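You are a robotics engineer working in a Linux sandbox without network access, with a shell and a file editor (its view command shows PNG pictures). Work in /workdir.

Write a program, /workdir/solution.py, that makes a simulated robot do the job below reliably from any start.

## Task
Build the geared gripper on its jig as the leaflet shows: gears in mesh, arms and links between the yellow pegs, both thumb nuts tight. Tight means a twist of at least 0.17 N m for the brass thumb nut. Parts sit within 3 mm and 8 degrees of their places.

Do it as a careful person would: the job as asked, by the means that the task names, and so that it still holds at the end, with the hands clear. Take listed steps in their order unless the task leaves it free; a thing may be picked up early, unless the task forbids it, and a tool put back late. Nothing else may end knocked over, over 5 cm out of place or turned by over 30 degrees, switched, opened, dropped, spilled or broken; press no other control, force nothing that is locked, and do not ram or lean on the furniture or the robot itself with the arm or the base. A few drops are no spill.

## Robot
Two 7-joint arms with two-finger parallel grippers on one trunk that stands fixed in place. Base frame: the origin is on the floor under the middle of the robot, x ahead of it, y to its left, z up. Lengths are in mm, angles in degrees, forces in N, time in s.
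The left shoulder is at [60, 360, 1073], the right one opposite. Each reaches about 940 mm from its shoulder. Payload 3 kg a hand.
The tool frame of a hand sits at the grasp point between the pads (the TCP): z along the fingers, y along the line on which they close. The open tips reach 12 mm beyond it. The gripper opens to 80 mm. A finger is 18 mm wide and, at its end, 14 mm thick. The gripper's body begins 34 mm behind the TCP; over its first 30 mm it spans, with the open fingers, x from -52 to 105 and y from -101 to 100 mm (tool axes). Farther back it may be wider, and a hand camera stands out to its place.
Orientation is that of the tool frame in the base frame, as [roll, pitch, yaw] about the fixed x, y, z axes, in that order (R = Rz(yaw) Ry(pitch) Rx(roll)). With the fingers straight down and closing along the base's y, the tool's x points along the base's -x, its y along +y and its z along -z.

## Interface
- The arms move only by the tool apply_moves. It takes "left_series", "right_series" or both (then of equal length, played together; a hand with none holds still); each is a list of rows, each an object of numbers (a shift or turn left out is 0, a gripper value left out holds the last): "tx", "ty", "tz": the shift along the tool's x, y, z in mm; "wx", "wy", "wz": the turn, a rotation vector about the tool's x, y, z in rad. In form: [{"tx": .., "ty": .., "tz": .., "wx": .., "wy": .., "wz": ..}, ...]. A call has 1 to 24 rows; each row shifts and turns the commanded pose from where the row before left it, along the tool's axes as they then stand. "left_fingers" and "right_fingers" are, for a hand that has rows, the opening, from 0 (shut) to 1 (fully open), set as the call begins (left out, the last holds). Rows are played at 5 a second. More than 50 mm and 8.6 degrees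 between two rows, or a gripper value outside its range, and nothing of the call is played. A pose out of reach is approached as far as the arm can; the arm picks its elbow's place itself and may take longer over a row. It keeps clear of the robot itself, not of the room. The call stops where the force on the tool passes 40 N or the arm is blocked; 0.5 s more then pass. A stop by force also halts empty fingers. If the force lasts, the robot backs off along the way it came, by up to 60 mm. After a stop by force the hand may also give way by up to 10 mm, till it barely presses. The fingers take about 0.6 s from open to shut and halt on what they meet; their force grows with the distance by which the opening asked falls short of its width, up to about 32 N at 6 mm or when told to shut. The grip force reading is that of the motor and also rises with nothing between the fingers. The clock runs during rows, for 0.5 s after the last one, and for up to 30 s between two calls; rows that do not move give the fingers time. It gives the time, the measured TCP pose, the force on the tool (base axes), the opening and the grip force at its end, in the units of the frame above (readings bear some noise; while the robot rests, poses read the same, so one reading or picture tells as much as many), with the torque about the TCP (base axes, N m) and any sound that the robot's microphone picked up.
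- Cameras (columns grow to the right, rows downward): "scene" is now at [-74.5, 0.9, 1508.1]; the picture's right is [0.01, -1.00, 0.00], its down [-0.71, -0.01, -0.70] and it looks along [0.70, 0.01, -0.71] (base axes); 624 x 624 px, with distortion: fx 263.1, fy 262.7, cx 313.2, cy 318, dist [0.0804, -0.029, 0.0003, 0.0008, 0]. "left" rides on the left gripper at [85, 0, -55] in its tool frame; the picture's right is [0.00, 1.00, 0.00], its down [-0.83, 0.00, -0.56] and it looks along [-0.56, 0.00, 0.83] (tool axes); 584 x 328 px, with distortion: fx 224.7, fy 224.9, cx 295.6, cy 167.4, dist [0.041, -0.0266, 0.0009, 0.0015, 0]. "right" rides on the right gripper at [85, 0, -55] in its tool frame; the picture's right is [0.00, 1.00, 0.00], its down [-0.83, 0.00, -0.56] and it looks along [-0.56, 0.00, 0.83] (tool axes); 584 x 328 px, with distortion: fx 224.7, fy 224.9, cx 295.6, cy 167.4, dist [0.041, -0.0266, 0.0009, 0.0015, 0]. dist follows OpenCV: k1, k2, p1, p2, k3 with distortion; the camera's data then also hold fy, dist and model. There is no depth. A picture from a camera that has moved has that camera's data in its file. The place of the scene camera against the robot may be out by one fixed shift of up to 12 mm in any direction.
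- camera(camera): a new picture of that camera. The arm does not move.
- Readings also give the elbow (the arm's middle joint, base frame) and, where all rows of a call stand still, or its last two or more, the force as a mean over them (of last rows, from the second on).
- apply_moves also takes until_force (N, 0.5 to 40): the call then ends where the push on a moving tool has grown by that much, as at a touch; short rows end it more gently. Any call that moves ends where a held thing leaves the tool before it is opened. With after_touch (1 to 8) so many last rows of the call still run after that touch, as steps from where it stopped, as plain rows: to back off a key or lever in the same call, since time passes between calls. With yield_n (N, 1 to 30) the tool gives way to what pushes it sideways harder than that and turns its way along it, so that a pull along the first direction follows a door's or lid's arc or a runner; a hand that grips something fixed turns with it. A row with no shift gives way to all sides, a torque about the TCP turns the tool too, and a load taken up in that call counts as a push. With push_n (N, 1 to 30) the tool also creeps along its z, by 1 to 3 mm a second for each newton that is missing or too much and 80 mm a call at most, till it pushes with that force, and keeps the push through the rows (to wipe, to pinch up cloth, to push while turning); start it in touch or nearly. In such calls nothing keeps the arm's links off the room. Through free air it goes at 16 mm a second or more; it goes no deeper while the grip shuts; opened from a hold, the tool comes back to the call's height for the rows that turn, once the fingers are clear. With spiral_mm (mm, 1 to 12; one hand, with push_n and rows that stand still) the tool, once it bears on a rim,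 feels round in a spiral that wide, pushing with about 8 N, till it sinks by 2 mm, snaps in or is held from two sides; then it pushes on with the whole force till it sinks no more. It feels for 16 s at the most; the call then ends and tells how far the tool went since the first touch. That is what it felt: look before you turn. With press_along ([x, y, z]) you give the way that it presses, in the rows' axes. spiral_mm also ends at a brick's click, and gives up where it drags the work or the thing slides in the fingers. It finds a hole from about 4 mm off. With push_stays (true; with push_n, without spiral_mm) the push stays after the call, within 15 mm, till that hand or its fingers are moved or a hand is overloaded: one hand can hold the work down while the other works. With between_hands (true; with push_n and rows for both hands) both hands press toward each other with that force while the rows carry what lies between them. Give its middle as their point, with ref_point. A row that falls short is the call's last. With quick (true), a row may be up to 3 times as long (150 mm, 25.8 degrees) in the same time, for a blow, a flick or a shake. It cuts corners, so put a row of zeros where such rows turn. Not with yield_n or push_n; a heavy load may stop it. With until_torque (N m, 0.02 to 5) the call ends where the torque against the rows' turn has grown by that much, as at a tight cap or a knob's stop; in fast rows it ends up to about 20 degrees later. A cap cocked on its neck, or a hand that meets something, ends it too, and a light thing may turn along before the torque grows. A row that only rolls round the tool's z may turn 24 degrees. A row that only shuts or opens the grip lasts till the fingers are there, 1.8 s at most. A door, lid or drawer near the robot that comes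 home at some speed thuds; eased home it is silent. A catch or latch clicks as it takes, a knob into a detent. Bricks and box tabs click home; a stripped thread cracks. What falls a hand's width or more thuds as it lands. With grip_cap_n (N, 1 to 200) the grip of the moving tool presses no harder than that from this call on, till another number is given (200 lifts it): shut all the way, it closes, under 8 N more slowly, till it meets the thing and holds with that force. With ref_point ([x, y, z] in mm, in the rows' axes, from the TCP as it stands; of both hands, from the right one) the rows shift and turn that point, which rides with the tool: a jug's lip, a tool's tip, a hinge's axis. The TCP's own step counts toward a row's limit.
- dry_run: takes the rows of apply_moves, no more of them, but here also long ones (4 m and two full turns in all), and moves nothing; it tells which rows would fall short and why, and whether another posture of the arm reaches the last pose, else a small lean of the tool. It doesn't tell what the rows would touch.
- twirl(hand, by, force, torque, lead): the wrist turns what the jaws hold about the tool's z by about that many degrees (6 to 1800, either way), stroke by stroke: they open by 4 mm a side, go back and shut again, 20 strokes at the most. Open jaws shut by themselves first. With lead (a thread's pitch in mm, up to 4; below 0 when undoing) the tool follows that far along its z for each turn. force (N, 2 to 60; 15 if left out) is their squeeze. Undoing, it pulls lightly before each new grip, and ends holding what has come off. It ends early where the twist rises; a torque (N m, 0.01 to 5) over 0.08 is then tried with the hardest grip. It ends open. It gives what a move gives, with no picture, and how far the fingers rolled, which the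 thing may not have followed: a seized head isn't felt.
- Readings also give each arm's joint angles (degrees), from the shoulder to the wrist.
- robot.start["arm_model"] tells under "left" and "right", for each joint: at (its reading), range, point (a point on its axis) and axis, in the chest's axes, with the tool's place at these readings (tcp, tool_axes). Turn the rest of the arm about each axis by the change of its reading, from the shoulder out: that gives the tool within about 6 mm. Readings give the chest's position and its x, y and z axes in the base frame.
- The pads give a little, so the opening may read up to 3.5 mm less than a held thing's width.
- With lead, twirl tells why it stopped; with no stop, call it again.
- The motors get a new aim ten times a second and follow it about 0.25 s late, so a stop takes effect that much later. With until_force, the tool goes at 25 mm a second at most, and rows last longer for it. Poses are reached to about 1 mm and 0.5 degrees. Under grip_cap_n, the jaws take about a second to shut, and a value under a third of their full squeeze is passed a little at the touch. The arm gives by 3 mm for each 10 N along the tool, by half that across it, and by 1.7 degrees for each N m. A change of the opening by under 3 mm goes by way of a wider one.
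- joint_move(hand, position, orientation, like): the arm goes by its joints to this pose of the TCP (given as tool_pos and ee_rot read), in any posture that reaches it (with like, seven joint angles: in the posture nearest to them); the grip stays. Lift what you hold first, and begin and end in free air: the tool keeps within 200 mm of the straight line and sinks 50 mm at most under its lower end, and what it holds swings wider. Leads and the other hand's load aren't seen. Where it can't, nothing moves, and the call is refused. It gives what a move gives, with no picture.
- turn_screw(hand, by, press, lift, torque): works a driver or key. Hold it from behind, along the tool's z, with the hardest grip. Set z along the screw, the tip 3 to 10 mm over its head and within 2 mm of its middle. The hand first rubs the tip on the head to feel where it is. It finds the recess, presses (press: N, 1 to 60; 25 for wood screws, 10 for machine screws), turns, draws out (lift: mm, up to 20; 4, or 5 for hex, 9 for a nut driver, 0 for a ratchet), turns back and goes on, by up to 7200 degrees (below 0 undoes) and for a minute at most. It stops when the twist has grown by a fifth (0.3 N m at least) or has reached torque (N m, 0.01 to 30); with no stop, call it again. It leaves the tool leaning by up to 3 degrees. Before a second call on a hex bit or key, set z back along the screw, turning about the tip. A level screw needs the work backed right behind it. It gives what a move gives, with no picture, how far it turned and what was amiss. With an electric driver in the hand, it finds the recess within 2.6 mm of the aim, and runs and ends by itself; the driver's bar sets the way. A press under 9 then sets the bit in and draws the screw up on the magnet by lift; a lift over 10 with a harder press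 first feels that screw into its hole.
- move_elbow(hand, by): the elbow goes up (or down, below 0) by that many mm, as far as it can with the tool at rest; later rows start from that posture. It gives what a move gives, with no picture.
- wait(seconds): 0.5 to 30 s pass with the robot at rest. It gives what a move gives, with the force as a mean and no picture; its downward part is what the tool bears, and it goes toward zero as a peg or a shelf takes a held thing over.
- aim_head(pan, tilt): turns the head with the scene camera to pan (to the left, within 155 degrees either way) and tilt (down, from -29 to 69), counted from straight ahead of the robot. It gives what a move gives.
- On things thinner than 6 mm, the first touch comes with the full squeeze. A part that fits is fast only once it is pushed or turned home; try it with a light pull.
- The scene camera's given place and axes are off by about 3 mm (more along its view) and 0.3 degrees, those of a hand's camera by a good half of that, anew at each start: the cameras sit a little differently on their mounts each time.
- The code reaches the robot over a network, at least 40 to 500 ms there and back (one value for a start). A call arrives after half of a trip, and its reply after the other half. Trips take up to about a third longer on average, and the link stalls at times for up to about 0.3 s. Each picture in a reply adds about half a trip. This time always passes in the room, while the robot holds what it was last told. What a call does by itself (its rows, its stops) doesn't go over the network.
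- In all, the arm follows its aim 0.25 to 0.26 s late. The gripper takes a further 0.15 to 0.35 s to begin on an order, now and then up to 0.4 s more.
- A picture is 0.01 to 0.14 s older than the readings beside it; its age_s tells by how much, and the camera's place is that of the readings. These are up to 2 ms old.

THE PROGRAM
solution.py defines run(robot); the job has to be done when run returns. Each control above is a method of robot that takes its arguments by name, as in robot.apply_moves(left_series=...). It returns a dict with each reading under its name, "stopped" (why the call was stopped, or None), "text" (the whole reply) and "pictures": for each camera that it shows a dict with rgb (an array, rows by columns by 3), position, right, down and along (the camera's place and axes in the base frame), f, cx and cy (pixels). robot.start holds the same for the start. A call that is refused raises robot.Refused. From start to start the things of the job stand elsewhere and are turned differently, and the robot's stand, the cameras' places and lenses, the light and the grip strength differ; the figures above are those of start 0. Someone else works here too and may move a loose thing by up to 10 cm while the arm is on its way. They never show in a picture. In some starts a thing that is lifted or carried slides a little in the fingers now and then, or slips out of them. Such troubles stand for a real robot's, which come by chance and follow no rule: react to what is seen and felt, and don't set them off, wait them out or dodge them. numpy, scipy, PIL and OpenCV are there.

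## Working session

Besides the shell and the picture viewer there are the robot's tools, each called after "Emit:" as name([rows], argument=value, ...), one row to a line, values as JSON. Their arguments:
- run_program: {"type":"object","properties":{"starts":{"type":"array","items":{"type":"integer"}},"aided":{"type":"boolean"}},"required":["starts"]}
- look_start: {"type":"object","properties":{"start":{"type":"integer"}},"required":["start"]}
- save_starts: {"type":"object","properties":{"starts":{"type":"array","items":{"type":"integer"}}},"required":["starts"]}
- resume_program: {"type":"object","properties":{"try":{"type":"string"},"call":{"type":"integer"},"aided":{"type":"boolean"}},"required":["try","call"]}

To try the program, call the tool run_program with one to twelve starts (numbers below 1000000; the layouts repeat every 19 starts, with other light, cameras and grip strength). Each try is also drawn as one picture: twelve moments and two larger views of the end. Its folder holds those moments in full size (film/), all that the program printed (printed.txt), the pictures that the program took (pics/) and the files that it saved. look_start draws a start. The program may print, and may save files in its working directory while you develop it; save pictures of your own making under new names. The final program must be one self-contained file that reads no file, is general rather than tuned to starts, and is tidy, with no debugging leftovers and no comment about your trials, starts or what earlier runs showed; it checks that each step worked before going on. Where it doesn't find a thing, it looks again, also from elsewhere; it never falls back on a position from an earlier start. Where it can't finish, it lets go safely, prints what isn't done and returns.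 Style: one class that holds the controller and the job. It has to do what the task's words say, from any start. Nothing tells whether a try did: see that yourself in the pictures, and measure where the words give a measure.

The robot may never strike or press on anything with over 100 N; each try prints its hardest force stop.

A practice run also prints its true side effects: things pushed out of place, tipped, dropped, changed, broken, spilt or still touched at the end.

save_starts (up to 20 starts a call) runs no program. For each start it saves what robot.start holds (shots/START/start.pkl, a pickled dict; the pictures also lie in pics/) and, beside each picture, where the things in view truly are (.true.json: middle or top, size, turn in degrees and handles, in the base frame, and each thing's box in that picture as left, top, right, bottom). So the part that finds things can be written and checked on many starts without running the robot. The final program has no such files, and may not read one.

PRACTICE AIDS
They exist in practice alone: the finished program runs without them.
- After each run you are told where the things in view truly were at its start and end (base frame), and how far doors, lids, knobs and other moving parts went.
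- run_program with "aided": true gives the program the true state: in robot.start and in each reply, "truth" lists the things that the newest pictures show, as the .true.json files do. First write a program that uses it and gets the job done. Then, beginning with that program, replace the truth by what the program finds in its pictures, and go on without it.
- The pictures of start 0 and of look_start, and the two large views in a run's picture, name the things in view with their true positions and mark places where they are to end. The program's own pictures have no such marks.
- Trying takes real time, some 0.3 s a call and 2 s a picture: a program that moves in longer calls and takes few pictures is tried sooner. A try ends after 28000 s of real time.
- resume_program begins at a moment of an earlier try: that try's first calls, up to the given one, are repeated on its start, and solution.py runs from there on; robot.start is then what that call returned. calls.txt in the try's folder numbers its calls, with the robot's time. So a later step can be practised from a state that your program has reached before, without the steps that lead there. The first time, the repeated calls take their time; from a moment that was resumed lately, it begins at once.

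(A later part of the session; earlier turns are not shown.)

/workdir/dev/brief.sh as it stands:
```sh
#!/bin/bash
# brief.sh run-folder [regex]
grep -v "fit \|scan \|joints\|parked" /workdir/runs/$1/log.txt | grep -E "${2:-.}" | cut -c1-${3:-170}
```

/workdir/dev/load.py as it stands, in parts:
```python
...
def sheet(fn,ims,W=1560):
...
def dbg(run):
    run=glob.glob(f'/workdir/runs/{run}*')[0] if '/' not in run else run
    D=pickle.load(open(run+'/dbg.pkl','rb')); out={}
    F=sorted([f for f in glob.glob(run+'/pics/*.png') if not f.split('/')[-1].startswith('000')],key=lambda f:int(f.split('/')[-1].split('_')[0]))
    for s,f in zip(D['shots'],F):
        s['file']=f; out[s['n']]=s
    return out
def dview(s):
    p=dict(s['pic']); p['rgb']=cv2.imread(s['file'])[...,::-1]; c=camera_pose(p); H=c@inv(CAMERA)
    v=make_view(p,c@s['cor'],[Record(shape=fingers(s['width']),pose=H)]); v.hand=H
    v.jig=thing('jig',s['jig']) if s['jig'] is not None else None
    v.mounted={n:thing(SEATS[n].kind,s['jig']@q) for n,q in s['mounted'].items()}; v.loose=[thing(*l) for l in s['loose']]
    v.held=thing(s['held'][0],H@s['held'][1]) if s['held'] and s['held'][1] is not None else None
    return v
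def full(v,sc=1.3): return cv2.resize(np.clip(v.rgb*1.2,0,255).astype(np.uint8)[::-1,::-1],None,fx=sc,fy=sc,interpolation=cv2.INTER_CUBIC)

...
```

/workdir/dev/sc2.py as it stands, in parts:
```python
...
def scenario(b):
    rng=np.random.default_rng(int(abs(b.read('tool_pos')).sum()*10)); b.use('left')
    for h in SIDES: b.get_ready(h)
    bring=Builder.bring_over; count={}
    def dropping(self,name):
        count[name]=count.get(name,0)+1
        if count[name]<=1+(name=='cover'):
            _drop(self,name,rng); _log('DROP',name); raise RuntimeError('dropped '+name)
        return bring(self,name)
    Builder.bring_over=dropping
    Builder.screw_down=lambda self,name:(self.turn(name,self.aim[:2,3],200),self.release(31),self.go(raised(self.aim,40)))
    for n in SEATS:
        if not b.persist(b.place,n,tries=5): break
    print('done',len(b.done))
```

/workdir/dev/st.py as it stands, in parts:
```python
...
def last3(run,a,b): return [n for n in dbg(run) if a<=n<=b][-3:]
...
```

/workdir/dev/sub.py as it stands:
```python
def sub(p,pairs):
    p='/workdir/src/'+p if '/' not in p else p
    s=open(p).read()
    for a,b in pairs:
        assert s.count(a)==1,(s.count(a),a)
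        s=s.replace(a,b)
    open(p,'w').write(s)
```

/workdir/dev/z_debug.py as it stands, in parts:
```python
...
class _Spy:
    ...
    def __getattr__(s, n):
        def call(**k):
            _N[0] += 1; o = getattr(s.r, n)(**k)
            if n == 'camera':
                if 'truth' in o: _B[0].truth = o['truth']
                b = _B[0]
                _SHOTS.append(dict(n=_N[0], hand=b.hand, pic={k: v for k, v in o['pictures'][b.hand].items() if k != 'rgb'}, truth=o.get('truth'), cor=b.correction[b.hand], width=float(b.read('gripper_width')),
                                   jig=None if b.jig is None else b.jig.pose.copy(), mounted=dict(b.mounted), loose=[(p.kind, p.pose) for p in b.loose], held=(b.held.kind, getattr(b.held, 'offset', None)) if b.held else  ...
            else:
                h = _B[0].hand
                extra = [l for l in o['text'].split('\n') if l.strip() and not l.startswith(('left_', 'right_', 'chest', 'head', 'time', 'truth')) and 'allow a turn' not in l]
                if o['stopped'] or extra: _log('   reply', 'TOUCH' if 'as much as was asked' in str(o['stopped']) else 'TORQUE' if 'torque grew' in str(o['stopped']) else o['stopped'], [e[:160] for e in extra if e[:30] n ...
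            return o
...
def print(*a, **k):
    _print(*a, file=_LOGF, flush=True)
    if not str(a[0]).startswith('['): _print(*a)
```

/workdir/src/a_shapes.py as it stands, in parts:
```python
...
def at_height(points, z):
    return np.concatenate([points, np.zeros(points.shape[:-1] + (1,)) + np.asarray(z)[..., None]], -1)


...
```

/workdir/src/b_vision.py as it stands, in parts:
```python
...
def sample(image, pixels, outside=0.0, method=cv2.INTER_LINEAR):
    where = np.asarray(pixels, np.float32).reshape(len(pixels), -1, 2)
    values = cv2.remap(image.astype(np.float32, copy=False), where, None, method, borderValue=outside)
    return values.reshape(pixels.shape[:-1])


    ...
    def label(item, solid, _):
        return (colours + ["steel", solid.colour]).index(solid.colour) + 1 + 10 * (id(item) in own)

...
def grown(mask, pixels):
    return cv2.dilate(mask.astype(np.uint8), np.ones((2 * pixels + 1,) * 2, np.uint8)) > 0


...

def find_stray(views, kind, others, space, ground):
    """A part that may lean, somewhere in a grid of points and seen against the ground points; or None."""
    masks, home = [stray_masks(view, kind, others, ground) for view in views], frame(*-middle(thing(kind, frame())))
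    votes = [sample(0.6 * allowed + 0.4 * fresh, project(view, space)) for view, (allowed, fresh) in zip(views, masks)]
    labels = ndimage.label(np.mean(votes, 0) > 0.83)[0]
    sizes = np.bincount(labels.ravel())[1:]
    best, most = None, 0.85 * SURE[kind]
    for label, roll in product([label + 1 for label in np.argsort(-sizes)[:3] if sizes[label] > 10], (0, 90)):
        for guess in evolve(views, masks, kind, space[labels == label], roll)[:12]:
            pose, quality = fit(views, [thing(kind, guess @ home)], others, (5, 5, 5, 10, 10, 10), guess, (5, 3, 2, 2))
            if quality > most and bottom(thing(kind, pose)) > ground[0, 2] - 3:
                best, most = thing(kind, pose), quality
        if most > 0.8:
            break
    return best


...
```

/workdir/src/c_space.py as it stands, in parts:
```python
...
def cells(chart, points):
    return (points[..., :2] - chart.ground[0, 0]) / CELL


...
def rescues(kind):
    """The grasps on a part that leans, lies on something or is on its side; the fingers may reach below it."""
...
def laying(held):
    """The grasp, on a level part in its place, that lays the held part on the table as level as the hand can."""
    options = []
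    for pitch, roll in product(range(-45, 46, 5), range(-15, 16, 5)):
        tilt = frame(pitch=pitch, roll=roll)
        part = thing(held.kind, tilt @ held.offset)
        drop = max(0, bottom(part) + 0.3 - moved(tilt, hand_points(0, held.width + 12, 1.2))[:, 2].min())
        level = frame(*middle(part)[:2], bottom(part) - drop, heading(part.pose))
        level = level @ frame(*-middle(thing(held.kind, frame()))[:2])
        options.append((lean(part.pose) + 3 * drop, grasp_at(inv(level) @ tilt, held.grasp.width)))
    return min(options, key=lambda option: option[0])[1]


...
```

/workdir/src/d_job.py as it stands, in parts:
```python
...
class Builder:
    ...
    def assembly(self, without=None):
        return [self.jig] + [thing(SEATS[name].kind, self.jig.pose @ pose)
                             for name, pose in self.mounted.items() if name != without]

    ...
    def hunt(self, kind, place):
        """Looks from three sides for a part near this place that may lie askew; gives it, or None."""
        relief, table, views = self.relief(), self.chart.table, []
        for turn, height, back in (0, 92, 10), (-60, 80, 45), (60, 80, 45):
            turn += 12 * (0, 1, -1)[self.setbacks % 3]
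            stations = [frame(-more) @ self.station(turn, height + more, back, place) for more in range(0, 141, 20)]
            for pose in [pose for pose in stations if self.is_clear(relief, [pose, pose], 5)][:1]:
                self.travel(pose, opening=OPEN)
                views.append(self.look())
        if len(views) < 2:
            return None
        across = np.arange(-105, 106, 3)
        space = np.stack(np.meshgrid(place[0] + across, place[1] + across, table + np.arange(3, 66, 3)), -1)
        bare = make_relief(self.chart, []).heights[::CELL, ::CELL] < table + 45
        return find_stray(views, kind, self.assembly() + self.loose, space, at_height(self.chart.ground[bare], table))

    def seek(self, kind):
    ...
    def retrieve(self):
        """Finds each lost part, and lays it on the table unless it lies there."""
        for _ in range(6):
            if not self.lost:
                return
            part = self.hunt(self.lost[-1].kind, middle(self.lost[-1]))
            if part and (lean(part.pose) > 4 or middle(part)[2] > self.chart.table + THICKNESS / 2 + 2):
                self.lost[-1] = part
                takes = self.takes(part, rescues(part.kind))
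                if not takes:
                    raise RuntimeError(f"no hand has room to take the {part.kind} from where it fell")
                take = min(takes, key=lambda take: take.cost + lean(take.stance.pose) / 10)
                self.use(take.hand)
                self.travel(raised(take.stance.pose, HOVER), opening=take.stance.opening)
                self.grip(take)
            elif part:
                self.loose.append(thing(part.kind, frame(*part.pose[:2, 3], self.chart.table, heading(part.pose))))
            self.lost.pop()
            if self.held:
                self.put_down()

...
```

```bash
cd /workdir/dev; cat > e.py <<'E'
from sub import sub
sub('b_vision.py',[
('''def find_stray(views, kind, others, space, ground):
    """A part that may lean, somewhere in a grid of points and seen against the ground points; or None."""
''','''def find_stray(views, kind, others, space, inside, ground):
    """A part that may lie askew, at the inside points of a grid and seen against the ground points; or None."""
'''),
("labels = ndimage.label(np.mean(votes, 0) > 0.83)[0]","labels = ndimage.label(np.mean(votes, 0) * inside > 0.83)[0]"),
])
sub('c_space.py',[("product(range(-45, 46, 5), range(-15, 16, 5)):\n        tilt","product(range(-45, 46, 5), range(-20, 21, 5)):\n        tilt")])
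sub('d_job.py',[
("""        return find_stray(views, kind, self.assembly() + self.loose, space, at_height(self.chart.ground[bare], table))
""","""        inside = sample(~grown(~bare, 6), cells(self.chart, space))
        return find_stray(views, kind, self.assembly() + self.loose, space, inside,
                          at_height(self.chart.ground[bare], table))
"""),
("""                self.lost[-1] = part
                takes = self.takes(part, rescues(part.kind))
                if not takes:
                    raise RuntimeError(f"no hand has room to take the {part.kind} from where it fell")
""","""                takes = self.takes(part, rescues(part.kind))
                if not takes:
                    raise RuntimeError(f"no hand has room to take the {part.kind} from where it fell")
                self.lost[-1] = part
"""),
])
E
python e.py; python st.py 022 'link'; sed -e 's/count\[name\]<=1+(name==.cover.)/count[name]<={"cover":2,"front nut":1,"rear nut":1,"right jaw":1}.get(name,0)/' -e '/Builder.screw_down=/d' -e 's/tries=5/tries=7/' sc2.py > sc3.py; sed -i "s/    print('done',len(b.done))/    b.let_go(); b.park(); print('done',len(b.done))/" sc3.py; tail -14 sc3.py; sed -i "s/if l.strip() and not l.startswith((/if l.strip() and not l.startswith(('stops so far', /" z_debug.py; ./sc.sh sc3.py
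```

```text
022_start10 286 link 9s q 0.62 mid [755. -77. 771.] h 12 lean 9 | [754.0, -72.0, 763.0] -168.0 120 BAD
022_start10 [301, 304, 306] link 18s NONE | [754.0, -68.0, 764.0] 90
022_start3 317 link 4s q 0.98 mid [702. -85. 776.] h 20 lean 1 | [702.0, -85.0, 776.0] 20.0 0 
022_start3 402 link 5s q 0.99 mid [ 757. -112.  768.] h 120 lean 1 | [757.0, -112.0, 768.0] 120.0 1 
022_start6 287 link 4s q 0.90 mid [685.  20. 769.] h 16 lean 30 | [686.0, 20.0, 770.0] 16.0 32 
022_start6 406 link 5s q 0.96 mid [725. -23. 767.] h -78 lean 3 | [726.0, -23.0, 768.0] -77.0 0 
    b.lost.append(thing(held.kind,b.pose()@held.offset))
def scenario(b):
    rng=np.random.default_rng(int(abs(b.read('tool_pos')).sum()*10)); b.use('left')
    for h in SIDES: b.get_ready(h)
    bring=Builder.bring_over; count={}
    def dropping(self,name):
        count[name]=count.get(name,0)+1
        if count[name]<={"cover":2,"front nut":1,"rear nut":1,"right jaw":1}.get(name,0):
            _drop(self,name,rng); _log('DROP',name); raise RuntimeError('dropped '+name)
        return bring(self,name)
    Builder.bring_over=dropping
    for n in SEATS:
        if not b.persist(b.place,n,tries=7): break
    b.let_go(); b.park(); print('done',len(b.done))
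1702 solution.py
```

Emit:
run_program(starts=[5,1,8,11,14,16], aided=true)

```text
start 5: the program ran to its end; ended at 1294 s after 761 calls; force stops 0; side effects: none; picture: runs/023_start5/film.png
truly, at the start (base frame, mm): gear arm middle [588.0, 123.0, 750.0], turned 8.0 degrees; straight link middle [599.0, -107.0, 750.0], turned -16.0 degrees; left jaw middle [722.0, -181.0, 751.0], turned -87.0 degrees; gear arm middle [708.0, 241.0, 750.0], turned -27.0 degrees; straight link middle [576.0, -178.0, 750.0], turned 6.0 degrees; right jaw middle [722.0, -287.0, 751.0], turned -98.0 degrees; drive pinion middle [637.0, -264.0, 753.0], turned 57.0 degrees; cover plate middle [728.0, 144.0, 744.0], turned -97.0 degrees; brass thumb nut middle [629.0, 270.0, 747.0], turned 95.0 degrees; brass thumb nut middle [839.0, 243.0, 747.0], turned -106.0 degrees; blue plug middle [692.0, 369.0, 746.0], turned -90.0 degrees; blue lead middle [603.0, 395.0, 743.0]; blue plug middle [692.0, 421.0, 746.0], turned -90.0 degrees; ink pad middle [600.0, -450.0, 808.0], turned -90.0 degrees; red plug middle [690.0, 499.0, 746.0], turned -90.0 degrees; red lead middle [604.0, 525.0, 743.0]
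truly, at the end (base frame, mm): gear arm middle [642.0, 18.0, 768.0], turned 38.0 degrees; straight link middle [682.0, -32.0, 768.0], turned -37.0 degrees; left jaw middle [704.0, 24.0, 777.0], turned -90.0 degrees; gear arm middle [642.0, -38.0, 768.0], turned -37.0 degrees; straight link middle [682.0, 12.0, 768.0], turned 38.0 degrees; right jaw middle [703.0, -43.0, 777.0], turned -90.0 degrees; drive pinion middle [597.0, -30.0, 771.0], turned 137.0 degrees; cover plate middle [629.0, -10.0, 770.0], turned -89.0 degrees; brass thumb nut middle [651.0, -10.0, 782.0], turned -150.0 degrees; brass thumb nut middle [597.0, 4.0, 782.0], turned 12.0 degrees; ink pad middle [600.0, -450.0, 808.0], turned -90.0 degrees; test card middle [580.0, -620.0, 800.0], turned -85.0 degrees; red lead middle [604.0, 525.0, 743.0]; blue lead middle [603.0, 395.0, 743.0]; red plug middle [690.0, 499.0, 746.0], turned -90.0 degrees; blue plug middle [692.0, 421.0, 746.0], turned -90.0 degrees
dropped right jaw
dropped cover
dropped cover
dropped front nut
front nut: tight with 0.36 N m after 6.1 turns
dropped rear nut
rear nut: tight with 0.32 N m after 6.1 turns
done 10

start 1: the program ran to its end; ended at 930 s after 452 calls; force stops 0; side effects: none; picture: runs/023_start1/film.png
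truly, at the start (base frame, mm): gear arm middle [585.0, 188.0, 750.0], turned -170.0 degrees; straight link middle [561.0, -62.0, 750.0], turned 4.0 degrees; left jaw middle [712.0, -104.0, 751.0], turned -69.0 degrees; gear arm middle [597.0, 295.0, 750.0], turned 12.0 degrees; straight link middle [599.0, -142.0, 750.0], turned 83.0 degrees; right jaw middle [693.0, -213.0, 751.0], turned -86.0 degrees; drive pinion middle [622.0, -76.0, 753.0], turned 180.0 degrees; cover plate middle [722.0, 169.0, 744.0], turned -85.0 degrees; brass thumb nut middle [686.0, 283.0, 747.0], turned 177.0 degrees; brass thumb nut middle [746.0, 268.0, 747.0], turned -153.0 degrees; ink pad middle [600.0, -400.0, 808.0], turned -90.0 degrees; rubber stamp middle [760.0, -390.0, 839.0], turned -90.0 degrees; gripper jig middle [667.0, 40.0, 762.0], turned -90.0 degrees; gripper leaflet middle [838.0, 40.0, 889.0], turned -90.0 degrees; blue lead middle [603.0, 445.0, 743.0]; blue plug middle [692.0, 419.0, 746.0], turned -90.0 degrees
truly, at the end (base frame, mm): gear arm middle [643.0, 68.0, 768.0], turned 37.0 degrees; straight link middle [684.0, 62.0, 768.0], turned 38.0 degrees; left jaw middle [706.0, 75.0, 777.0], turned -88.0 degrees; gear arm middle [643.0, 11.0, 768.0], turned -38.0 degrees; straight link middle [683.0, 17.0, 768.0], turned -38.0 degrees; right jaw middle [705.0, 6.0, 777.0], turned -90.0 degrees; drive pinion middle [599.0, 20.0, 771.0], turned -179.0 degrees; cover plate middle [611.0, 78.0, 776.0], turned -90.0 degrees; brass thumb nut middle [686.0, 283.0, 747.0], turned 177.0 degrees; brass thumb nut middle [746.0, 268.0, 747.0], turned -153.0 degrees; ink pad middle [600.0, -400.0, 808.0], turned -90.0 degrees; test card middle [580.0, -570.0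, 800.0], turned -85.0 degrees; blue lead middle [603.0, 445.0, 743.0]; red lead middle [604.0, 575.0, 743.0]; blue plug middle [692.0, 471.0, 746.0], turned -90.0 degrees; blue plug middle [692.0, 419.0, 746.0], turned -90.0 degrees
dropped right jaw
dropped cover
no hand has room to take the cover from where it fell
dropped cover
no hand has room to take the cover from where it fell
no hand has room to take the cover from where it fell
no hand has room to take the cover from where it fell
no hand has room to take the cover from where it fell
done 7

start 8: the program ran to its end; ended at 780 s after 365 calls; force stops 0; side effects: none; picture: runs/023_start8/film.png
truly, at the start (base frame, mm): gear arm middle [587.0, 96.0, 750.0], turned -2.0 degrees; straight link middle [619.0, -122.0, 750.0], turned 12.0 degrees; left jaw middle [716.0, -179.0, 751.0], turned 75.0 degrees; gear arm middle [608.0, 215.0, 750.0], turned 15.0 degrees; straight link middle [565.0, -204.0, 750.0], turned -27.0 degrees; right jaw middle [662.0, -263.0, 751.0], turned -72.0 degrees; drive pinion middle [541.0, -102.0, 753.0], turned 100.0 degrees; cover plate middle [715.0, 122.0, 744.0], turned -73.0 degrees; brass thumb nut middle [704.0, 215.0, 747.0], turned 16.0 degrees; brass thumb nut middle [764.0, 255.0, 747.0], turned -179.0 degrees; gripper leaflet middle [842.0, 9.0, 889.0], turned -91.0 degrees; gripper jig middle [667.0, -10.0, 762.0], turned -90.0 degrees; blue plug middle [692.0, 369.0, 746.0], turned -90.0 degrees; blue lead middle [603.0, 395.0, 743.0]; ink pad middle [600.0, -450.0, 808.0], turned -90.0 degrees; blue plug middle [692.0, 421.0, 746.0], turned -90.0 degrees
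truly, at the end (base frame, mm): gear arm middle [643.0, 20.0, 768.0], turned 36.0 degrees; straight link middle [683.0, 14.0, 768.0], turned 36.0 degrees; left jaw middle [705.0, 24.0, 777.0], turned -91.0 degrees; gear arm middle [642.0, -37.0, 768.0], turned -38.0 degrees; straight link middle [683.0, -32.0, 768.0], turned -38.0 degrees; right jaw middle [665.0, -17.0, 774.0], turned 151.0 degrees; drive pinion middle [597.0, -28.0, 771.0], turned 135.0 degrees; cover plate middle [715.0, 122.0, 744.0], turned -73.0 degrees; brass thumb nut middle [704.0, 215.0, 747.0], turned 16.0 degrees; brass thumb nut middle [764.0, 255.0, 747.0], turned -179.0 degrees; ink pad middle [600.0, -450.0, 808.0], turned -90.0 degrees; test card middle [580.0, -620.0, 800.0], turned -85.0 degrees; red lead middle [604.0, 525.0, 743.0]; blue lead middle [603.0, 395.0, 743.0]; red plug middle [690.0, 499.0, 746.0], turned -90.0 degrees; blue plug middle [692.0, 421.0, 746.0], turned -90.0 degrees
dropped right jaw
no hand has room to take the right jaw from where it fell
the fingers shut to 0.0 mm on the right jaw
the fingers met something beside the right jaw
no hand has room to take the right jaw from where it fell
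no hand has room to take the right jaw from where it fell
no hand has room to take the right jaw from where it fell
done 6

start 11: the program ran to its end; ended at 1516 s after 708 calls; force stops 0; side effects: none; picture: runs/023_start11/film.png
truly, at the start (base frame, mm): gear arm middle [649.0, 134.0, 750.0], turned 4.0 degrees; straight link middle [644.0, -122.0, 750.0], turned -49.0 degrees; left jaw middle [750.0, -151.0, 751.0], turned -61.0 degrees; gear arm middle [648.0, 225.0, 750.0], turned 21.0 degrees; straight link middle [649.0, -229.0, 750.0], turned 170.0 degrees; right jaw middle [747.0, -257.0, 751.0], turned -16.0 degrees; drive pinion middle [582.0, -50.0, 753.0], turned 52.0 degrees; cover plate middle [762.0, 105.0, 744.0], turned -92.0 degrees; brass thumb nut middle [774.0, 183.0, 747.0], turned -174.0 degrees; brass thumb nut middle [738.0, 285.0, 747.0], turned 167.0 degrees; ink pad middle [650.0, -450.0, 808.0], turned -90.0 degrees; blue plug middle [742.0, 369.0, 746.0], turned -90.0 degrees; blue lead middle [653.0, 395.0, 743.0]; blue plug middle [742.0, 421.0, 746.0], turned -90.0 degrees; rubber stamp middle [810.0, -440.0, 839.0], turned -90.0 degrees; gripper leaflet middle [888.0, -10.0, 889.0], turned -90.0 degrees
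truly, at the end (base frame, mm): gear arm middle [693.0, -39.0, 768.0], turned -38.0 degrees; straight link middle [734.0, 13.0, 768.0], turned 38.0 degrees; left jaw middle [756.0, 25.0, 777.0], turned -90.0 degrees; gear arm middle [693.0, 19.0, 768.0], turned 38.0 degrees; straight link middle [734.0, -33.0, 768.0], turned -37.0 degrees; right jaw middle [625.0, 37.0, 748.0], turned -104.0 degrees; drive pinion middle [649.0, -30.0, 771.0], turned 90.0 degrees; cover plate middle [762.0, 105.0, 744.0], turned -92.0 degrees; brass thumb nut middle [774.0, 183.0, 747.0], turned -174.0 degrees; brass thumb nut middle [738.0, 285.0, 747.0], turned 167.0 degrees; ink pad middle [650.0, -450.0, 808.0], turned -90.0 degrees; test card middle [630.0, -620.0, 800.0], turned -85.0 degrees; red lead middle [654.0, 525.0, 743.0]; blue lead middle [653.0, 395.0, 743.0]; red plug middle [740.0, 499.0, 746.0], turned -90.0 degrees; blue plug middle [742.0, 421.0, 746.0], turned -90.0 degrees
dropped right jaw
no hand has room to take the right jaw from where it fell
no hand has room to take the right jaw from where it fell
no hand has room to take the right jaw from where it fell
no hand has room to take the right jaw from where it fell
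no hand has room to take the right jaw from where it fell
no hand has room to take the right jaw from where it fell
done 6

start 14: the program ran to its end; ended at 1594 s after 914 calls; force stops 0; side effects: none; picture: runs/023_start14/film.png
truly, at the start (base frame, mm): gear arm middle [668.0, 67.0, 750.0], turned 38.0 degrees; straight link middle [623.0, -191.0, 750.0], turned -1.0 degrees; left jaw middle [720.0, -225.0, 751.0], turned -93.0 degrees; gear arm middle [595.0, 157.0, 750.0], turned -5.0 degrees; straight link middle [591.0, -225.0, 750.0], turned -4.0 degrees; right jaw middle [710.0, -314.0, 751.0], turned -150.0 degrees; drive pinion middle [557.0, -294.0, 753.0], turned 13.0 degrees; cover plate middle [634.0, 248.0, 744.0], turned 72.0 degrees; brass thumb nut middle [752.0, 53.0, 747.0], turned -169.0 degrees; brass thumb nut middle [723.0, 208.0, 747.0], turned 148.0 degrees; ink pad middle [600.0, -500.0, 808.0], turned -90.0 degrees; blue lead middle [603.0, 345.0, 743.0]; blue plug middle [692.0, 319.0, 746.0], turned -90.0 degrees; gripper jig middle [667.0, -60.0, 762.0], turned -90.0 degrees; rubber stamp middle [760.0, -490.0, 839.0], turned -90.0 degrees; blue plug middle [692.0, 371.0, 746.0], turned -90.0 degrees
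truly, at the end (base frame, mm): gear arm middle [643.0, -89.0, 768.0], turned -37.0 degrees; straight link middle [684.0, -37.0, 768.0], turned 38.0 degrees; left jaw middle [705.0, -27.0, 777.0], turned -90.0 degrees; gear arm middle [643.0, -32.0, 768.0], turned 38.0 degrees; straight link middle [684.0, -83.0, 768.0], turned -36.0 degrees; right jaw middle [706.0, -94.0, 777.0], turned -89.0 degrees; drive pinion middle [599.0, -80.0, 771.0], turned 44.0 degrees; cover plate middle [542.0, -59.0, 753.0], turned 125.0 degrees; brass thumb nut middle [752.0, 53.0, 747.0], turned -169.0 degrees; brass thumb nut middle [723.0, 208.0, 747.0], turned 148.0 degrees; ink pad middle [600.0, -500.0, 808.0], turned -90.0 degrees; red lead middle [604.0, 475.0, 743.0]; test card middle [580.0, -670.0, 800.0], turned -85.0 degrees; blue lead middle [603.0, 345.0, 743.0]; red plug middle [690.0, 449.0, 746.0], turned -90.0 degrees; red plug middle [690.0, 501.0, 746.0], turned -90.0 degrees
dropped right jaw
dropped cover
dropped cover
no cover is to be seen
no cover is to be seen
no cover is to be seen
no cover is to be seen
no cover is to be seen
done 7

start 16: the program ran to its end; ended at 2549 s after 1568 calls; force stops 0; side effects: gr nut0 on the floor; picture: runs/023_start16/film.png
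truly, at the start (base frame, mm): gear arm middle [590.0, 83.0, 750.0], turned 0.0 degrees; straight link middle [609.0, -164.0, 750.0], turned -35.0 degrees; left jaw middle [726.0, -171.0, 751.0], turned -86.0 degrees; gear arm middle [566.0, 180.0, 750.0], turned -11.0 degrees; straight link middle [603.0, -264.0, 750.0], turned -30.0 degrees; right jaw middle [716.0, -282.0, 751.0], turned -90.0 degrees; drive pinion middle [549.0, -319.0, 753.0], turned 166.0 degrees; cover plate middle [710.0, 58.0, 744.0], turned -93.0 degrees; brass thumb nut middle [678.0, 143.0, 747.0], turned 179.0 degrees; brass thumb nut middle [750.0, 156.0, 747.0], turned 135.0 degrees; ink pad middle [600.0, -500.0, 808.0], turned -90.0 degrees; gripper leaflet middle [844.0, -53.0, 889.0], turned -90.0 degrees; gripper jig middle [667.0, -60.0, 762.0], turned -90.0 degrees; rubber stamp middle [760.0, -490.0, 839.0], turned -90.0 degrees; blue plug middle [692.0, 319.0, 746.0], turned -90.0 degrees; blue lead middle [603.0, 345.0, 743.0]
truly, at the end (base frame, mm): gear arm middle [643.0, -88.0, 768.0], turned -36.0 degrees; straight link middle [683.0, -37.0, 768.0], turned 37.0 degrees; left jaw middle [705.0, -27.0, 777.0], turned -90.0 degrees; gear arm middle [643.0, -31.0, 768.0], turned 38.0 degrees; straight link middle [683.0, -82.0, 768.0], turned -37.0 degrees; right jaw middle [706.0, -92.0, 777.0], turned -89.0 degrees; drive pinion middle [598.0, -80.0, 771.0], turned -46.0 degrees; cover plate middle [630.0, -59.0, 770.0], turned -90.0 degrees; brass thumb nut middle [227.0, 115.0, 7.0], turned 94.0 degrees; brass thumb nut middle [652.0, -60.0, 782.0], turned -157.0 degrees; ink pad middle [600.0, -500.0, 808.0], turned -90.0 degrees; red lead middle [604.0, 475.0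, 743.0]; test card middle [580.0, -670.0, 800.0], turned -85.0 degrees; blue lead middle [603.0, 345.0, 743.0]; red plug middle [690.0, 449.0, 746.0], turned -90.0 degrees; red plug middle [690.0, 501.0, 746.0], turned -90.0 degrees
the fingers shut to 0.0 mm on the link
the right jaw does not stay in sight
dropped right jaw
dropped cover
dropped cover
dropped front nut
front nut: tight with 0.28 N m after 6.1 turns
no nut is to be seen
no nut is to be seen
no nut is to be seen
no nut is to be seen
no nut is to be seen
no nut is to be seen
no nut is to be seen
done 9
```

```bash
cd /workdir; for s in 1 8 11 14 16; do echo == $s; dev/brief.sh 023_start$s 'HUNTED|grip |DROP|room|fingers|sight|put down' 200 | head -22; done; grep -l "slipped" runs/*/printed.txt runs/*/log.txt 2>/dev/null
```

```text
== 1
[ 424.0 #228] put down
[ 467.6 #249] DROP right jaw
[ 486.5 #261] HUNTED right jaw [682.88, -22.02, 776.41, 53.93, -1.24, -38.84] [695.  16. 772.] [([691.0, 20.0, 778.0], -37.0, 37)]
[ 504.7 #263] grip right right jaw grasp [72.13, 15.59, 26.22, -90.0, 45.0, 0.0] at [702.09, 52.91, 788.61, -35.94, 6.16, 1.25] open 33.8
[ 513.0 #269] put down
[ 608.6 #318] DROP cover
[ 625.9 #329] HUNTED cover [638.14, 58.45, 789.81, -174.96, -1.93, -174.16] [639.  58. 786.] [([640.0, 58.0, 786.0], -85.0, 6)]
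no hand has room to take the cover from where it fell
[ 660.3 #340] HUNTED cover None None [([640.0, 58.0, 786.0], -85.0, 6)]
[ 739.6 #375] HUNTED cover [640.65, 56.56, 781.98, 5.0, 2.14, -5.96] [640.  57. 786.] [([640.0, 58.0, 786.0], -85.0, 6)]
[ 751.8 #377] grip right cover grasp [-36.0, 0.0, 13.5, 0.0, 0.0, 0.0] at [605.19, 54.86, 796.74, 5.0, 2.14, -5.96] open 71.2
[ 760.6 #383] put down
[ 795.9 #403] DROP cover
[ 813.6 #414] HUNTED cover [610.03, 79.19, 779.04, 179.95, -0.1, -150.76] [611.  77. 776.] [([611.0, 78.0, 776.0], -90.0, 29)]
no hand has room to take the cover from where it fell
[ 843.8 #425] HUNTED cover [611.53, 79.18, 778.86, -0.06, -0.17, 150.77] [611.  77. 775.] [([611.0, 78.0, 776.0], -90.0, 29)]
no hand has room to take the cover from where it fell
[ 874.4 #436] HUNTED cover [611.64, 79.03, 778.95, -0.29, -0.1, 150.7] [611.  77. 775.] [([611.0, 78.0, 776.0], -90.0, 29)]
no hand has room to take the cover from where it fell
[ 907.0 #447] HUNTED cover [611.82, 79.03, 778.89, -0.03, 0.09, 150.78] [611.  77. 775.] [([611.0, 78.0, 776.0], -90.0, 29)]
no hand has room to take the cover from where it fell
== 8
[ 385.3 #225] put down
[ 425.0 #246] DROP right jaw
[ 440.1 #257] HUNTED right jaw [684.88, -6.16, 773.95, 37.76, -3.14, -110.63] [716.  17. 762.] [([666.0, -21.0, 777.0], 172.0, 118)]
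no hand has room to take the right jaw from where it fell
[ 487.0 #268] HUNTED right jaw [629.78, -35.32, 788.72, 46.52, 26.75, 125.19] [664. -16. 779.] [([666.0, -21.0, 777.0], 172.0, 118)]
[ 513.6 #270] grip right right jaw grasp [0.23, 8.77, 3.83, -161.95, 0.0, 90.0] at [637.4, -39.18, 793.05, -143.99, -11.64, -31.7] open 20.0
the fingers shut to 0.0 mm on the right jaw
[ 542.4 #287] HUNTED right jaw [698.73, 17.07, 778.45, -128.38, -17.85, -129.46] [670. -11. 778.] [([665.0, -17.0, 774.0], 153.0, 147)]
[ 566.9 #289] grip right right jaw grasp [22.56, -3.74, 1.85, -146.95, 0.0, -90.0] at [688.7, -1.72, 787.0, 31.11, -8.27, 37.68] open 20.0
the fingers met something beside the right jaw
[ 588.5 #303] HUNTED right jaw None None [([665.0, -17.0, 774.0], 151.0, 152)]
[ 663.5 #338] HUNTED right jaw [629.7, -36.97, 784.79, 53.25, 15.59, 142.84] [663. -15. 779.] [([665.0, -17.0, 774.0], 151.0, 152)]
no hand has room to take the right jaw from where it fell
[ 710.4 #349] HUNTED right jaw [629.87, -37.39, 784.86, 53.62, 15.37, 147.59] [663. -15. 779.] [([665.0, -17.0, 774.0], 151.0, 152)]
no hand has room to take the right jaw from where it fell
[ 741.1 #360] HUNTED right jaw [629.67, -37.26, 785.2, 54.32, 14.44, 150.53] [662. -15. 779.] [([665.0, -17.0, 774.0], 151.0, 152)]
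no hand has room to take the right jaw from where it fell
== 11
[ 302.5 #176] put down
[ 418.7 #243] DROP right jaw
[ 437.5 #254] HUNTED right jaw [744.14, -70.27, 774.29, 100.45, 20.32, 89.63] [741. -30. 774.] [([747.0, -28.0, 774.0], -80.0, 90)]
[ 458.2 #255] grip right right jaw grasp [2.14, 9.7, 4.01, 3.05, 0.0, -90.0] at [747.04, -64.26, 782.67, 100.47, 17.27, -0.36] open 14.0
[ 465.7 #261] put down
[ 496.8 #277] HUNTED right jaw [598.1, 1.87, 748.18, 72.13, 20.49, 90.25] [614.  39. 747.] [([620.0, 37.0, 748.0], -108.0, 90)]
[ 521.4 #279] grip right right jaw grasp [0.37, 8.54, 4.0, 18.05, 0.0, -90.0] at [602.96, 3.8, 756.03, 72.05, 2.44, 0.23] open 14.0
[ 529.0 #285] put down
[ 557.3 #301] HUNTED right jaw [593.06, 4.78, 748.11, 66.55, 20.48, 90.16] [613.  40. 747.] [([619.0, 37.0, 748.0], -113.0, 90)]
[ 574.2 #303] grip right right jaw grasp [0.37, 8.54, 4.0, 18.05, 0.0, -90.0] at [598.08, 6.23, 755.96, 66.5, 2.43, 0.15] open 16.0
[ 581.7 #309] put down
[ 610.4 #325] HUNTED right jaw [600.37, 4.34, 748.41, 75.42, 20.41, 90.22] [614.  42. 748.] [([621.0, 40.0, 748.0], -105.0, 90)]
[ 623.7 #327] grip right right jaw grasp [0.37, 8.54, 4.0, 18.05, 0.0, -90.0] at [605.11, 6.54, 756.26, 75.35, 2.36, 0.2] open 12.0
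[ 631.3 #333] put down
[ 660.4 #349] HUNTED right jaw [595.71, 3.37, 748.31, 70.4, 20.51, 90.31] [613.  40. 748.] [([619.0, 38.0, 748.0], -109.0, 90)]
[ 673.9 #351] grip right right jaw grasp [0.37, 8.54, 4.0, 18.05, 0.0, -90.0] at [600.64, 5.15, 756.16, 70.31, 2.46, 0.29] open 16.0
[ 681.6 #357] put down
[ 709.6 #373] HUNTED right jaw [591.72, 6.43, 748.24, 64.51, 20.48, 90.35] [613.  41. 747.] [([619.0, 38.0, 748.0], -115.0, 90)]
[ 726.7 #375] grip right right jaw grasp [0.37, 8.54, 4.0, 18.05, 0.0, -90.0] at [596.81, 7.69, 756.08, 64.4, 2.43, 0.33] open 20.0
[ 734.4 #381] put down
[ 763.6 #397] HUNTED right jaw [588.27, 8.84, 748.18, 63.24, 20.45, 90.15] [610.  43. 747.] [([616.0, 40.0, 748.0], -117.0, 90)]
[ 781.6 #399] grip right right jaw grasp [0.37, 8.54, 4.0, 18.05, 0.0, -90.0] at [593.36, 10.01, 756.04, 63.2, 2.4, 0.14] open 20.0
== 14
[ 341.2 #224] DROP right jaw
[ 356.6 #235] HUNTED right jaw [664.71, -133.42, 739.84, -28.62, 0.17, -0.04] [ 704. -140.  744.] [([704.0, -140.0, 751.0], -118.0, 0)]
[ 399.5 #258] put down
[ 478.8 #307] DROP cover
[ 495.5 #318] HUNTED cover [610.41, -57.46, 783.41, 162.27, 0.21, 1.07] [611. -58. 787.] [([611.0, -57.0, 788.0], 72.0, 1)]
[ 515.3 #321] grip left cover grasp [-36.0, 0.0, 13.5, 0.0, 0.0, 0.0] at [644.73, -68.16, 797.04, 162.27, 0.21, 1.07] open 71.2
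[ 522.6 #327] put down
[ 551.4 #347] DROP cover
[ 567.3 #358] HUNTED cover None None [([542.0, -59.0, 753.0], 125.0, 14)]
[ 648.6 #393] HUNTED cover None None [([542.0, -59.0, 753.0], 125.0, 14)]
[ 711.9 #428] HUNTED cover None None [([542.0, -59.0, 753.0], 125.0, 14)]
[ 773.1 #465] HUNTED cover None None [([542.0, -59.0, 753.0], 125.0, 14)]
[ 840.4 #504] HUNTED cover None None [([542.0, -59.0, 753.0], 125.0, 14)]
[ 899.5 #539] HUNTED cover None None [([542.0, -59.0, 753.0], 125.0, 14)]
[ 966.5 #576] HUNTED cover None None [([542.0, -59.0, 753.0], 125.0, 14)]
[1030.3 #615] HUNTED cover None None [([542.0, -59.0, 753.0], 125.0, 14)]
[1113.2 #650] HUNTED cover None None [([542.0, -59.0, 753.0], 125.0, 14)]
[1176.4 #687] HUNTED cover None None [([542.0, -59.0, 753.0], 125.0, 14)]
[1247.8 #726] HUNTED cover None None [([542.0, -59.0, 753.0], 125.0, 14)]
[1307.7 #761] HUNTED cover None None [([542.0, -59.0, 753.0], 125.0, 14)]
[1374.6 #798] HUNTED cover None None [([542.0, -59.0, 753.0], 125.0, 14)]
[1444.2 #837] HUNTED cover None None [([542.0, -59.0, 753.0], 125.0, 14)]
== 16
the fingers shut to 0.0 mm on the link
[ 359.5 #232] HUNTED right jaw [677.5, -296.73, 740.44, 0.23, -0.03, -1.02] [ 715. -283.  744.] [([716.0, -282.0, 751.0], -90.0, 0)]
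[ 383.3 #244] HUNTED right jaw [677.51, -296.71, 740.23, 0.21, -0.12, -1.23] [ 715. -283.  744.] [([716.0, -282.0, 751.0], -90.0, 0)]
[ 408.8 #257] HUNTED right jaw [677.59, -296.69, 739.99, 0.2, -0.21, -1.23] [ 715. -283.  744.] [([716.0, -282.0, 751.0], -90.0, 0)]
[ 438.6 #269] HUNTED right jaw [677.47, -296.62, 740.33, 0.21, 0.02, -0.91] [ 715. -283.  744.] [([716.0, -282.0, 751.0], -90.0, 0)]
[ 465.3 #281] HUNTED right jaw [677.52, -296.52, 740.48, 0.17, -0.05, -0.96] [ 715. -283.  744.] [([716.0, -282.0, 751.0], -90.0, 0)]
[ 494.3 #293] HUNTED right jaw [677.48, -296.73, 740.55, 0.2, 0.02, -0.99] [ 715. -283.  744.] [([716.0, -282.0, 751.0], -90.0, 0)]
[ 523.7 #305] HUNTED right jaw [677.38, -296.64, 740.5, 0.2, -0.01, -0.94] [ 715. -283.  744.] [([716.0, -282.0, 751.0], -90.0, 0)]
[ 548.5 #317] HUNTED right jaw [677.56, -296.68, 740.28, 0.18, -0.08, -1.07] [ 715. -283.  744.] [([716.0, -282.0, 751.0], -90.0, 0)]
the right jaw does not stay in sight
[ 576.1 #331] HUNTED right jaw [677.55, -296.66, 740.39, 0.31, 0.12, -0.79] [ 715. -283.  744.] [([716.0, -282.0, 751.0], -90.0, 0)]
[ 597.7 #342] HUNTED right jaw [677.5, -296.64, 740.52, 0.25, 0.07, -0.84] [ 715. -283.  744.] [([716.0, -282.0, 751.0], -90.0, 0)]
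[ 621.1 #353] HUNTED right jaw [677.65, -296.55, 740.37, 0.26, -0.04, -0.93] [ 715. -283.  744.] [([716.0, -282.0, 751.0], -90.0, 0)]
[ 644.0 #364] HUNTED right jaw [677.56, -296.78, 740.33, 0.25, -0.06, -0.95] [ 715. -283.  744.] [([716.0, -282.0, 751.0], -90.0, 0)]
[ 665.4 #375] HUNTED right jaw [677.55, -296.6, 740.3, 0.27, -0.04, -0.87] [ 715. -283.  744.] [([716.0, -282.0, 751.0], -90.0, 0)]
[ 686.5 #386] HUNTED right jaw [677.59, -296.7, 740.23, 0.25, -0.02, -0.94] [ 715. -283.  744.] [([716.0, -282.0, 751.0], -90.0, 0)]
[ 708.8 #397] HUNTED right jaw [677.49, -296.7, 740.64, 0.26, 0.02, -1.0] [ 715. -283.  744.] [([716.0, -282.0, 751.0], -90.0, 0)]
[ 729.3 #407] put down
[ 763.2 #428] DROP right jaw
[ 777.6 #439] HUNTED right jaw [674.97, -123.07, 775.57, 58.28, -14.82, -89.76] [692. -87. 772.] [([687.0, -83.0, 772.0], -121.0, 90)]
[ 795.5 #441] grip right right jaw grasp [2.39, -11.41, 4.02, -11.95, 0.0, 90.0] at [671.27, -121.5, 787.22, 58.22, -26.77, 0.26] open 20.0
[ 802.6 #447] put down
runs/013_start0/printed.txt
runs/015_start2/printed.txt
runs/017_start4/printed.txt
runs/017_start9/printed.txt
runs/021_start10/printed.txt
runs/013_start0/log.txt
runs/015_start2/log.txt
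runs/017_start4/log.txt
runs/017_start9/log.txt
runs/021_start0/log.txt
```

```bash
cd /workdir; for f in $(grep -l "slipped" runs/*/printed.txt | grep -v 023); do g=$f; [ -f $(dirname $f)/log.txt ] && g=$(dirname $f)/log.txt; echo == $g; grep -v "fit \|scan " $g | grep -B4 "slipped" | cut -c1-220 | head -12; done; grep -c SLID runs/*/log.txt | grep -v ":0"
```

```text
== runs/013_start0/log.txt
[ 500.2 #284]    joints right [758.75, 64.73, 811.67, 2.0] [23.8, 69.2, 16.5, 50.2, -24.5, 54.6, 39.7] elbow [348.0, -208.0, 1109.0]
[ 500.2 #285] plan cover cover right grasp [-12.08, 0.0, 15.36, 0.0, -10.0, 0.0] at [759.72, 64.97, 755.66, 1.68, -10.0, 0.0] cost 3.4 open 71.2 direct
[ 513.6 #293] held cover 57.6 [9.26, -0.05, -17.23, 0.06, 9.93, -0.03] ref [9.4, -0.05, -17.33, 0.06, 9.72, -0.03]
[ 516.0 #295]    reply stopped in row 9 (right hand): the held thing left the tool; the commanded pose is now the measured one [] [669.0, -59.1, 815.4] F [0.3, 0.2, -0.6] T [0.02, 0.01, -0.02]
cover: the cover slipped out of the fingers
== runs/015_start2/log.txt
[ 425.7 #242] plan right jaw right jaw right grasp [72.0, 27.7, 23.0, 0.0, 0.0, 0.0] at [667.1, -171.08, 762.72, 17.37, 0.0, 0.0] cost 20.0 open 25.0 VIA TABLE
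[ 437.9 #249] held right jaw 12.0 [-71.75, -27.35, -22.48, -0.59, -0.03, 0.22] ref [-71.68, -27.35, -22.39, -0.59, 0.5, 0.22]
[ 437.9 #249] put down
[ 440.3 #251]    reply stopped in row 7 (right hand): the held thing left the tool; the commanded pose is now the measured one [] [632.2, -46.6, 815.9] F [-0.3, 0.8, 0.8] T [-0.07, -0.04, 0.01]
right jaw: the right jaw slipped out of the fingers
== runs/017_start4/log.txt
[ 493.7 #280]    joints right [773.16, -148.12, 818.84, 50.7] [24.5, 66.0, -11.9, 50.1, 2.8, 77.3, -33.3] elbow [359.0, -244.0, 1130.0]
[ 493.7 #281] plan right jaw right jaw right grasp [72.0, 24.59, 23.14, -90.0, 15.0, 0.0] at [774.69, -146.58, 762.9, 51.55, 15.0, 0.0] cost 3.8 open 33.8 VIA TABLE
[ 505.1 #288] held right jaw 21.6 [29.76, -72.22, -15.57, 90.1, 0.32, -14.89] ref [29.82, -72.22, -15.51, 90.1, 0.32, -15.39]
[ 505.1 #288] put down
the right jaw slipped out of the fingers
== runs/017_start9/log.txt
[ 623.3 #410]    joints left [690.26, 154.95, 810.74, 5.6] [14.6, 40.1, 3.7, 100.4, -3.8, 39.6, 26.0] elbow [315.0, 288.0, 1263.0]
[ 623.3 #411] plan cover cover left grasp [-22.0, 0.0, 14.5, 0.0, 0.0, 0.0] at [689.58, 155.71, 754.24, 5.73, 0.0, 0.0] cost 5.0 open 65.2 direct
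[ 632.7 #418] held cover 57.9 [23.02, -0.06, -14.76, 0.01, -0.06, -0.04] ref [23.04, -0.06, -14.77, 0.01, -0.27, -0.04]
[ 632.7 #419]    reply stopped in row 3 (left hand): the held thing left the tool; the commanded pose is now the measured one [] [687.5, 156.9, 814.0] F [-0.7, -0.2, -0.4] T [-0.01, 0.01, 0.01]
the cover slipped out of the fingers
== runs/021_start10/log.txt
runs/012_start0/log.txt:1
runs/013_start0/log.txt:1
runs/013_start2/log.txt:1
runs/015_start6/log.txt:3
runs/017_start12/log.txt:1
runs/017_start4/log.txt:1
runs/017_start5/log.txt:1
runs/017_start7/log.txt:1
runs/017_start9/log.txt:2
runs/021_start10/log.txt:1
runs/023_start14/log.txt:1
runs/023_start5/log.txt:1
```

```bash
cd /workdir; grep -B12 -A6 "shut to 0.0 mm on the link" runs/023_start16/log.txt | grep -v joints | cut -c1-250; grep -B8 "#232\] HUNTED" runs/023_start16/log.txt | cut -c1-250; cd dev; cat > t3.py <<'E'
from st import *
ims=[]
D=dbg('023_start16'); ks=[k for k in D if 205<k<240]; print(ks)
ims+=[full(dview(D[k]),0.88) for k in ks[-8:-2]]
D=dbg('023_start14'); ims+=[full(dview(D[k]),0.88) for k in last3('023_start14',0,358)]
D=dbg('023_start1'); ims+=[full(dview(D[k]),0.88) for k in last3('023_start1',0,414)]
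D=dbg('023_start8'); ims+=[full(dview(D[k]),0.88) for k in last3('023_start8',0,257)]
sheet('/tmp/b.png',ims)
E
python t3.py
```

```text
[ 204.2 #133]    reply TOUCH [] [596.6, -83.9, 785.6] F [-0.3, 0.4, -0.3] T [0.03, -0.02, -0.02]
[ 208.3 #133] release [596.04, -84.35, 785.51, 67.8, -19.5, -0.2] F [-0.3  0.4 -0.3] w 10.5
[ 212.2 #137]    fit locate_jig jig q 0.82 [-0.24, -0.18, -0.0, -0.07, 0.0, 0.0]
[ 212.2 #137]    fit find_seated gear arm q 0.88 [0.33, 0.06, 0.0, -0.1, 0.0, 0.0]
[ 212.2 #137]    fit find_seated gear arm q 0.93 [0.14, 0.24, 0.0, -0.36, 0.0, 0.0]
[ 212.2 #137]    fit find_seated pinion q 0.86 [-0.49, -0.45, 0.0, 0.46, 0.0, 0.0]
[ 212.2 #137] verified pinion [-0.01, -0.0, 0.0, 45.49, 0.0, 0.0]
[ 212.2 #137] plan left link link right grasp [44.0, 0.0, 14.5, 0.0, 0.0, 0.0] at [626.49, -176.14, 754.57, -34.45, 0.0, 0.0] cost 2.0 open 25.4 direct
[ 217.5 #140] scan right left jaw(725,-172,4) link(603,-265,-31) cover(710,57,-3) nut(678,142,2) nut(750,156,-0) right jaw(716,-284,0) link(814,126,88) link*(609,-164,-34)
[ 217.5 #140] plan left link link right grasp [44.0, 0.0, 14.5, 0.0, 0.0, 0.0] at [626.68, -176.71, 754.57, -34.46, 0.0, 0.0] cost 1.0 open 25.4 direct
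[ 228.7 #146] release [626.44, -176.95, 754.21, -34.2, -0.1, 0.1] F [ 0.5 -0.5 -0.5] w 0.0
the fingers shut to 0.0 mm on the link
[ 229.9 #147] RECOVER
[ 229.9 #147] release [626.44, -176.95, 754.21, -34.2, -0.1, 0.1] F [ 0.4  0.6 -0.2] w 24.9
[ 234.0 #151] scan right left jaw(725,-172,4) link(603,-265,-30) cover(710,57,-3) nut(678,142,2) nut(750,156,-0) right jaw(715,-283,1) link(814,126,88) link*(657,-217,-38)
[ 234.0 #151] plan left link link right grasp [44.0, 0.0, 14.5, 0.0, 0.0, 0.0] at [674.5, -230.66, 754.57, -38.05, 0.0, 0.0] cost 1.9 open 25.4 direct
[ 238.1 #154] scan right left jaw(725,-172,4) link(603,-265,-31) cover(710,57,-3) nut(678,142,2) nut(750,156,-0) right jaw(716,-283,0) link(814,126,88) link*(658,-218,-38)
[ 342.1 #221] verified left jaw [0.02, 0.08, -0.0, -0.37, 0.0, 0.0]
[ 342.1 #221] plan right jaw right jaw right grasp [68.89, 27.7, 23.14, 0.0, -15.0, 0.0] at [747.04, -268.34, 763.21, 0.59, -15.0, -0.0] cost 4.8 open 25.0 VIA TABLE
[ 345.5 #222]    joints right [747.14, -267.95, 817.31, 0.8] [-6.7, 41.6, 14.4, 103.4, -26.2, 22.9, 25.2] elbow [332.0, -369.0, 1257.0]
[ 345.5 #223] scan right cover(710,57,-3) nut(678,142,2) nut(750,156,-0) link(814,126,88)
[ 345.5 #223] HUNT right jaw [716.0, -283.0, 744.0]
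[ 350.3 #225]    joints right [708.04, -285.95, 851.01, 18.6] [-16.9, 37.5, 25.8, 103.2, -22.2, 44.2, 1.7] elbow [310.0, -398.0, 1279.0]
[ 354.1 #228]    joints right [682.44, -254.15, 837.61, -41.3] [-3.8, 33.7, 14.1, 108.5, -12.5, 39.2, 59.0] elbow [302.0, -357.0, 1292.0]
[ 359.5 #231]    joints right [687.94, -327.15, 857.71, 78.9] [-29.9, 36.3, 35.3, 108.3, -29.2, 44.6, -57.3] elbow [292.0, -440.0, 1288.0]
[ 359.5 #232] HUNTED right jaw [677.5, -296.73, 740.44, 0.23, -0.03, -1.02] [ 715. -283.  744.] [([716.0, -282.0, 751.0], -90.0, 0)]
[207, 210, 221, 223, 226, 229, 232, 235, 238]
```

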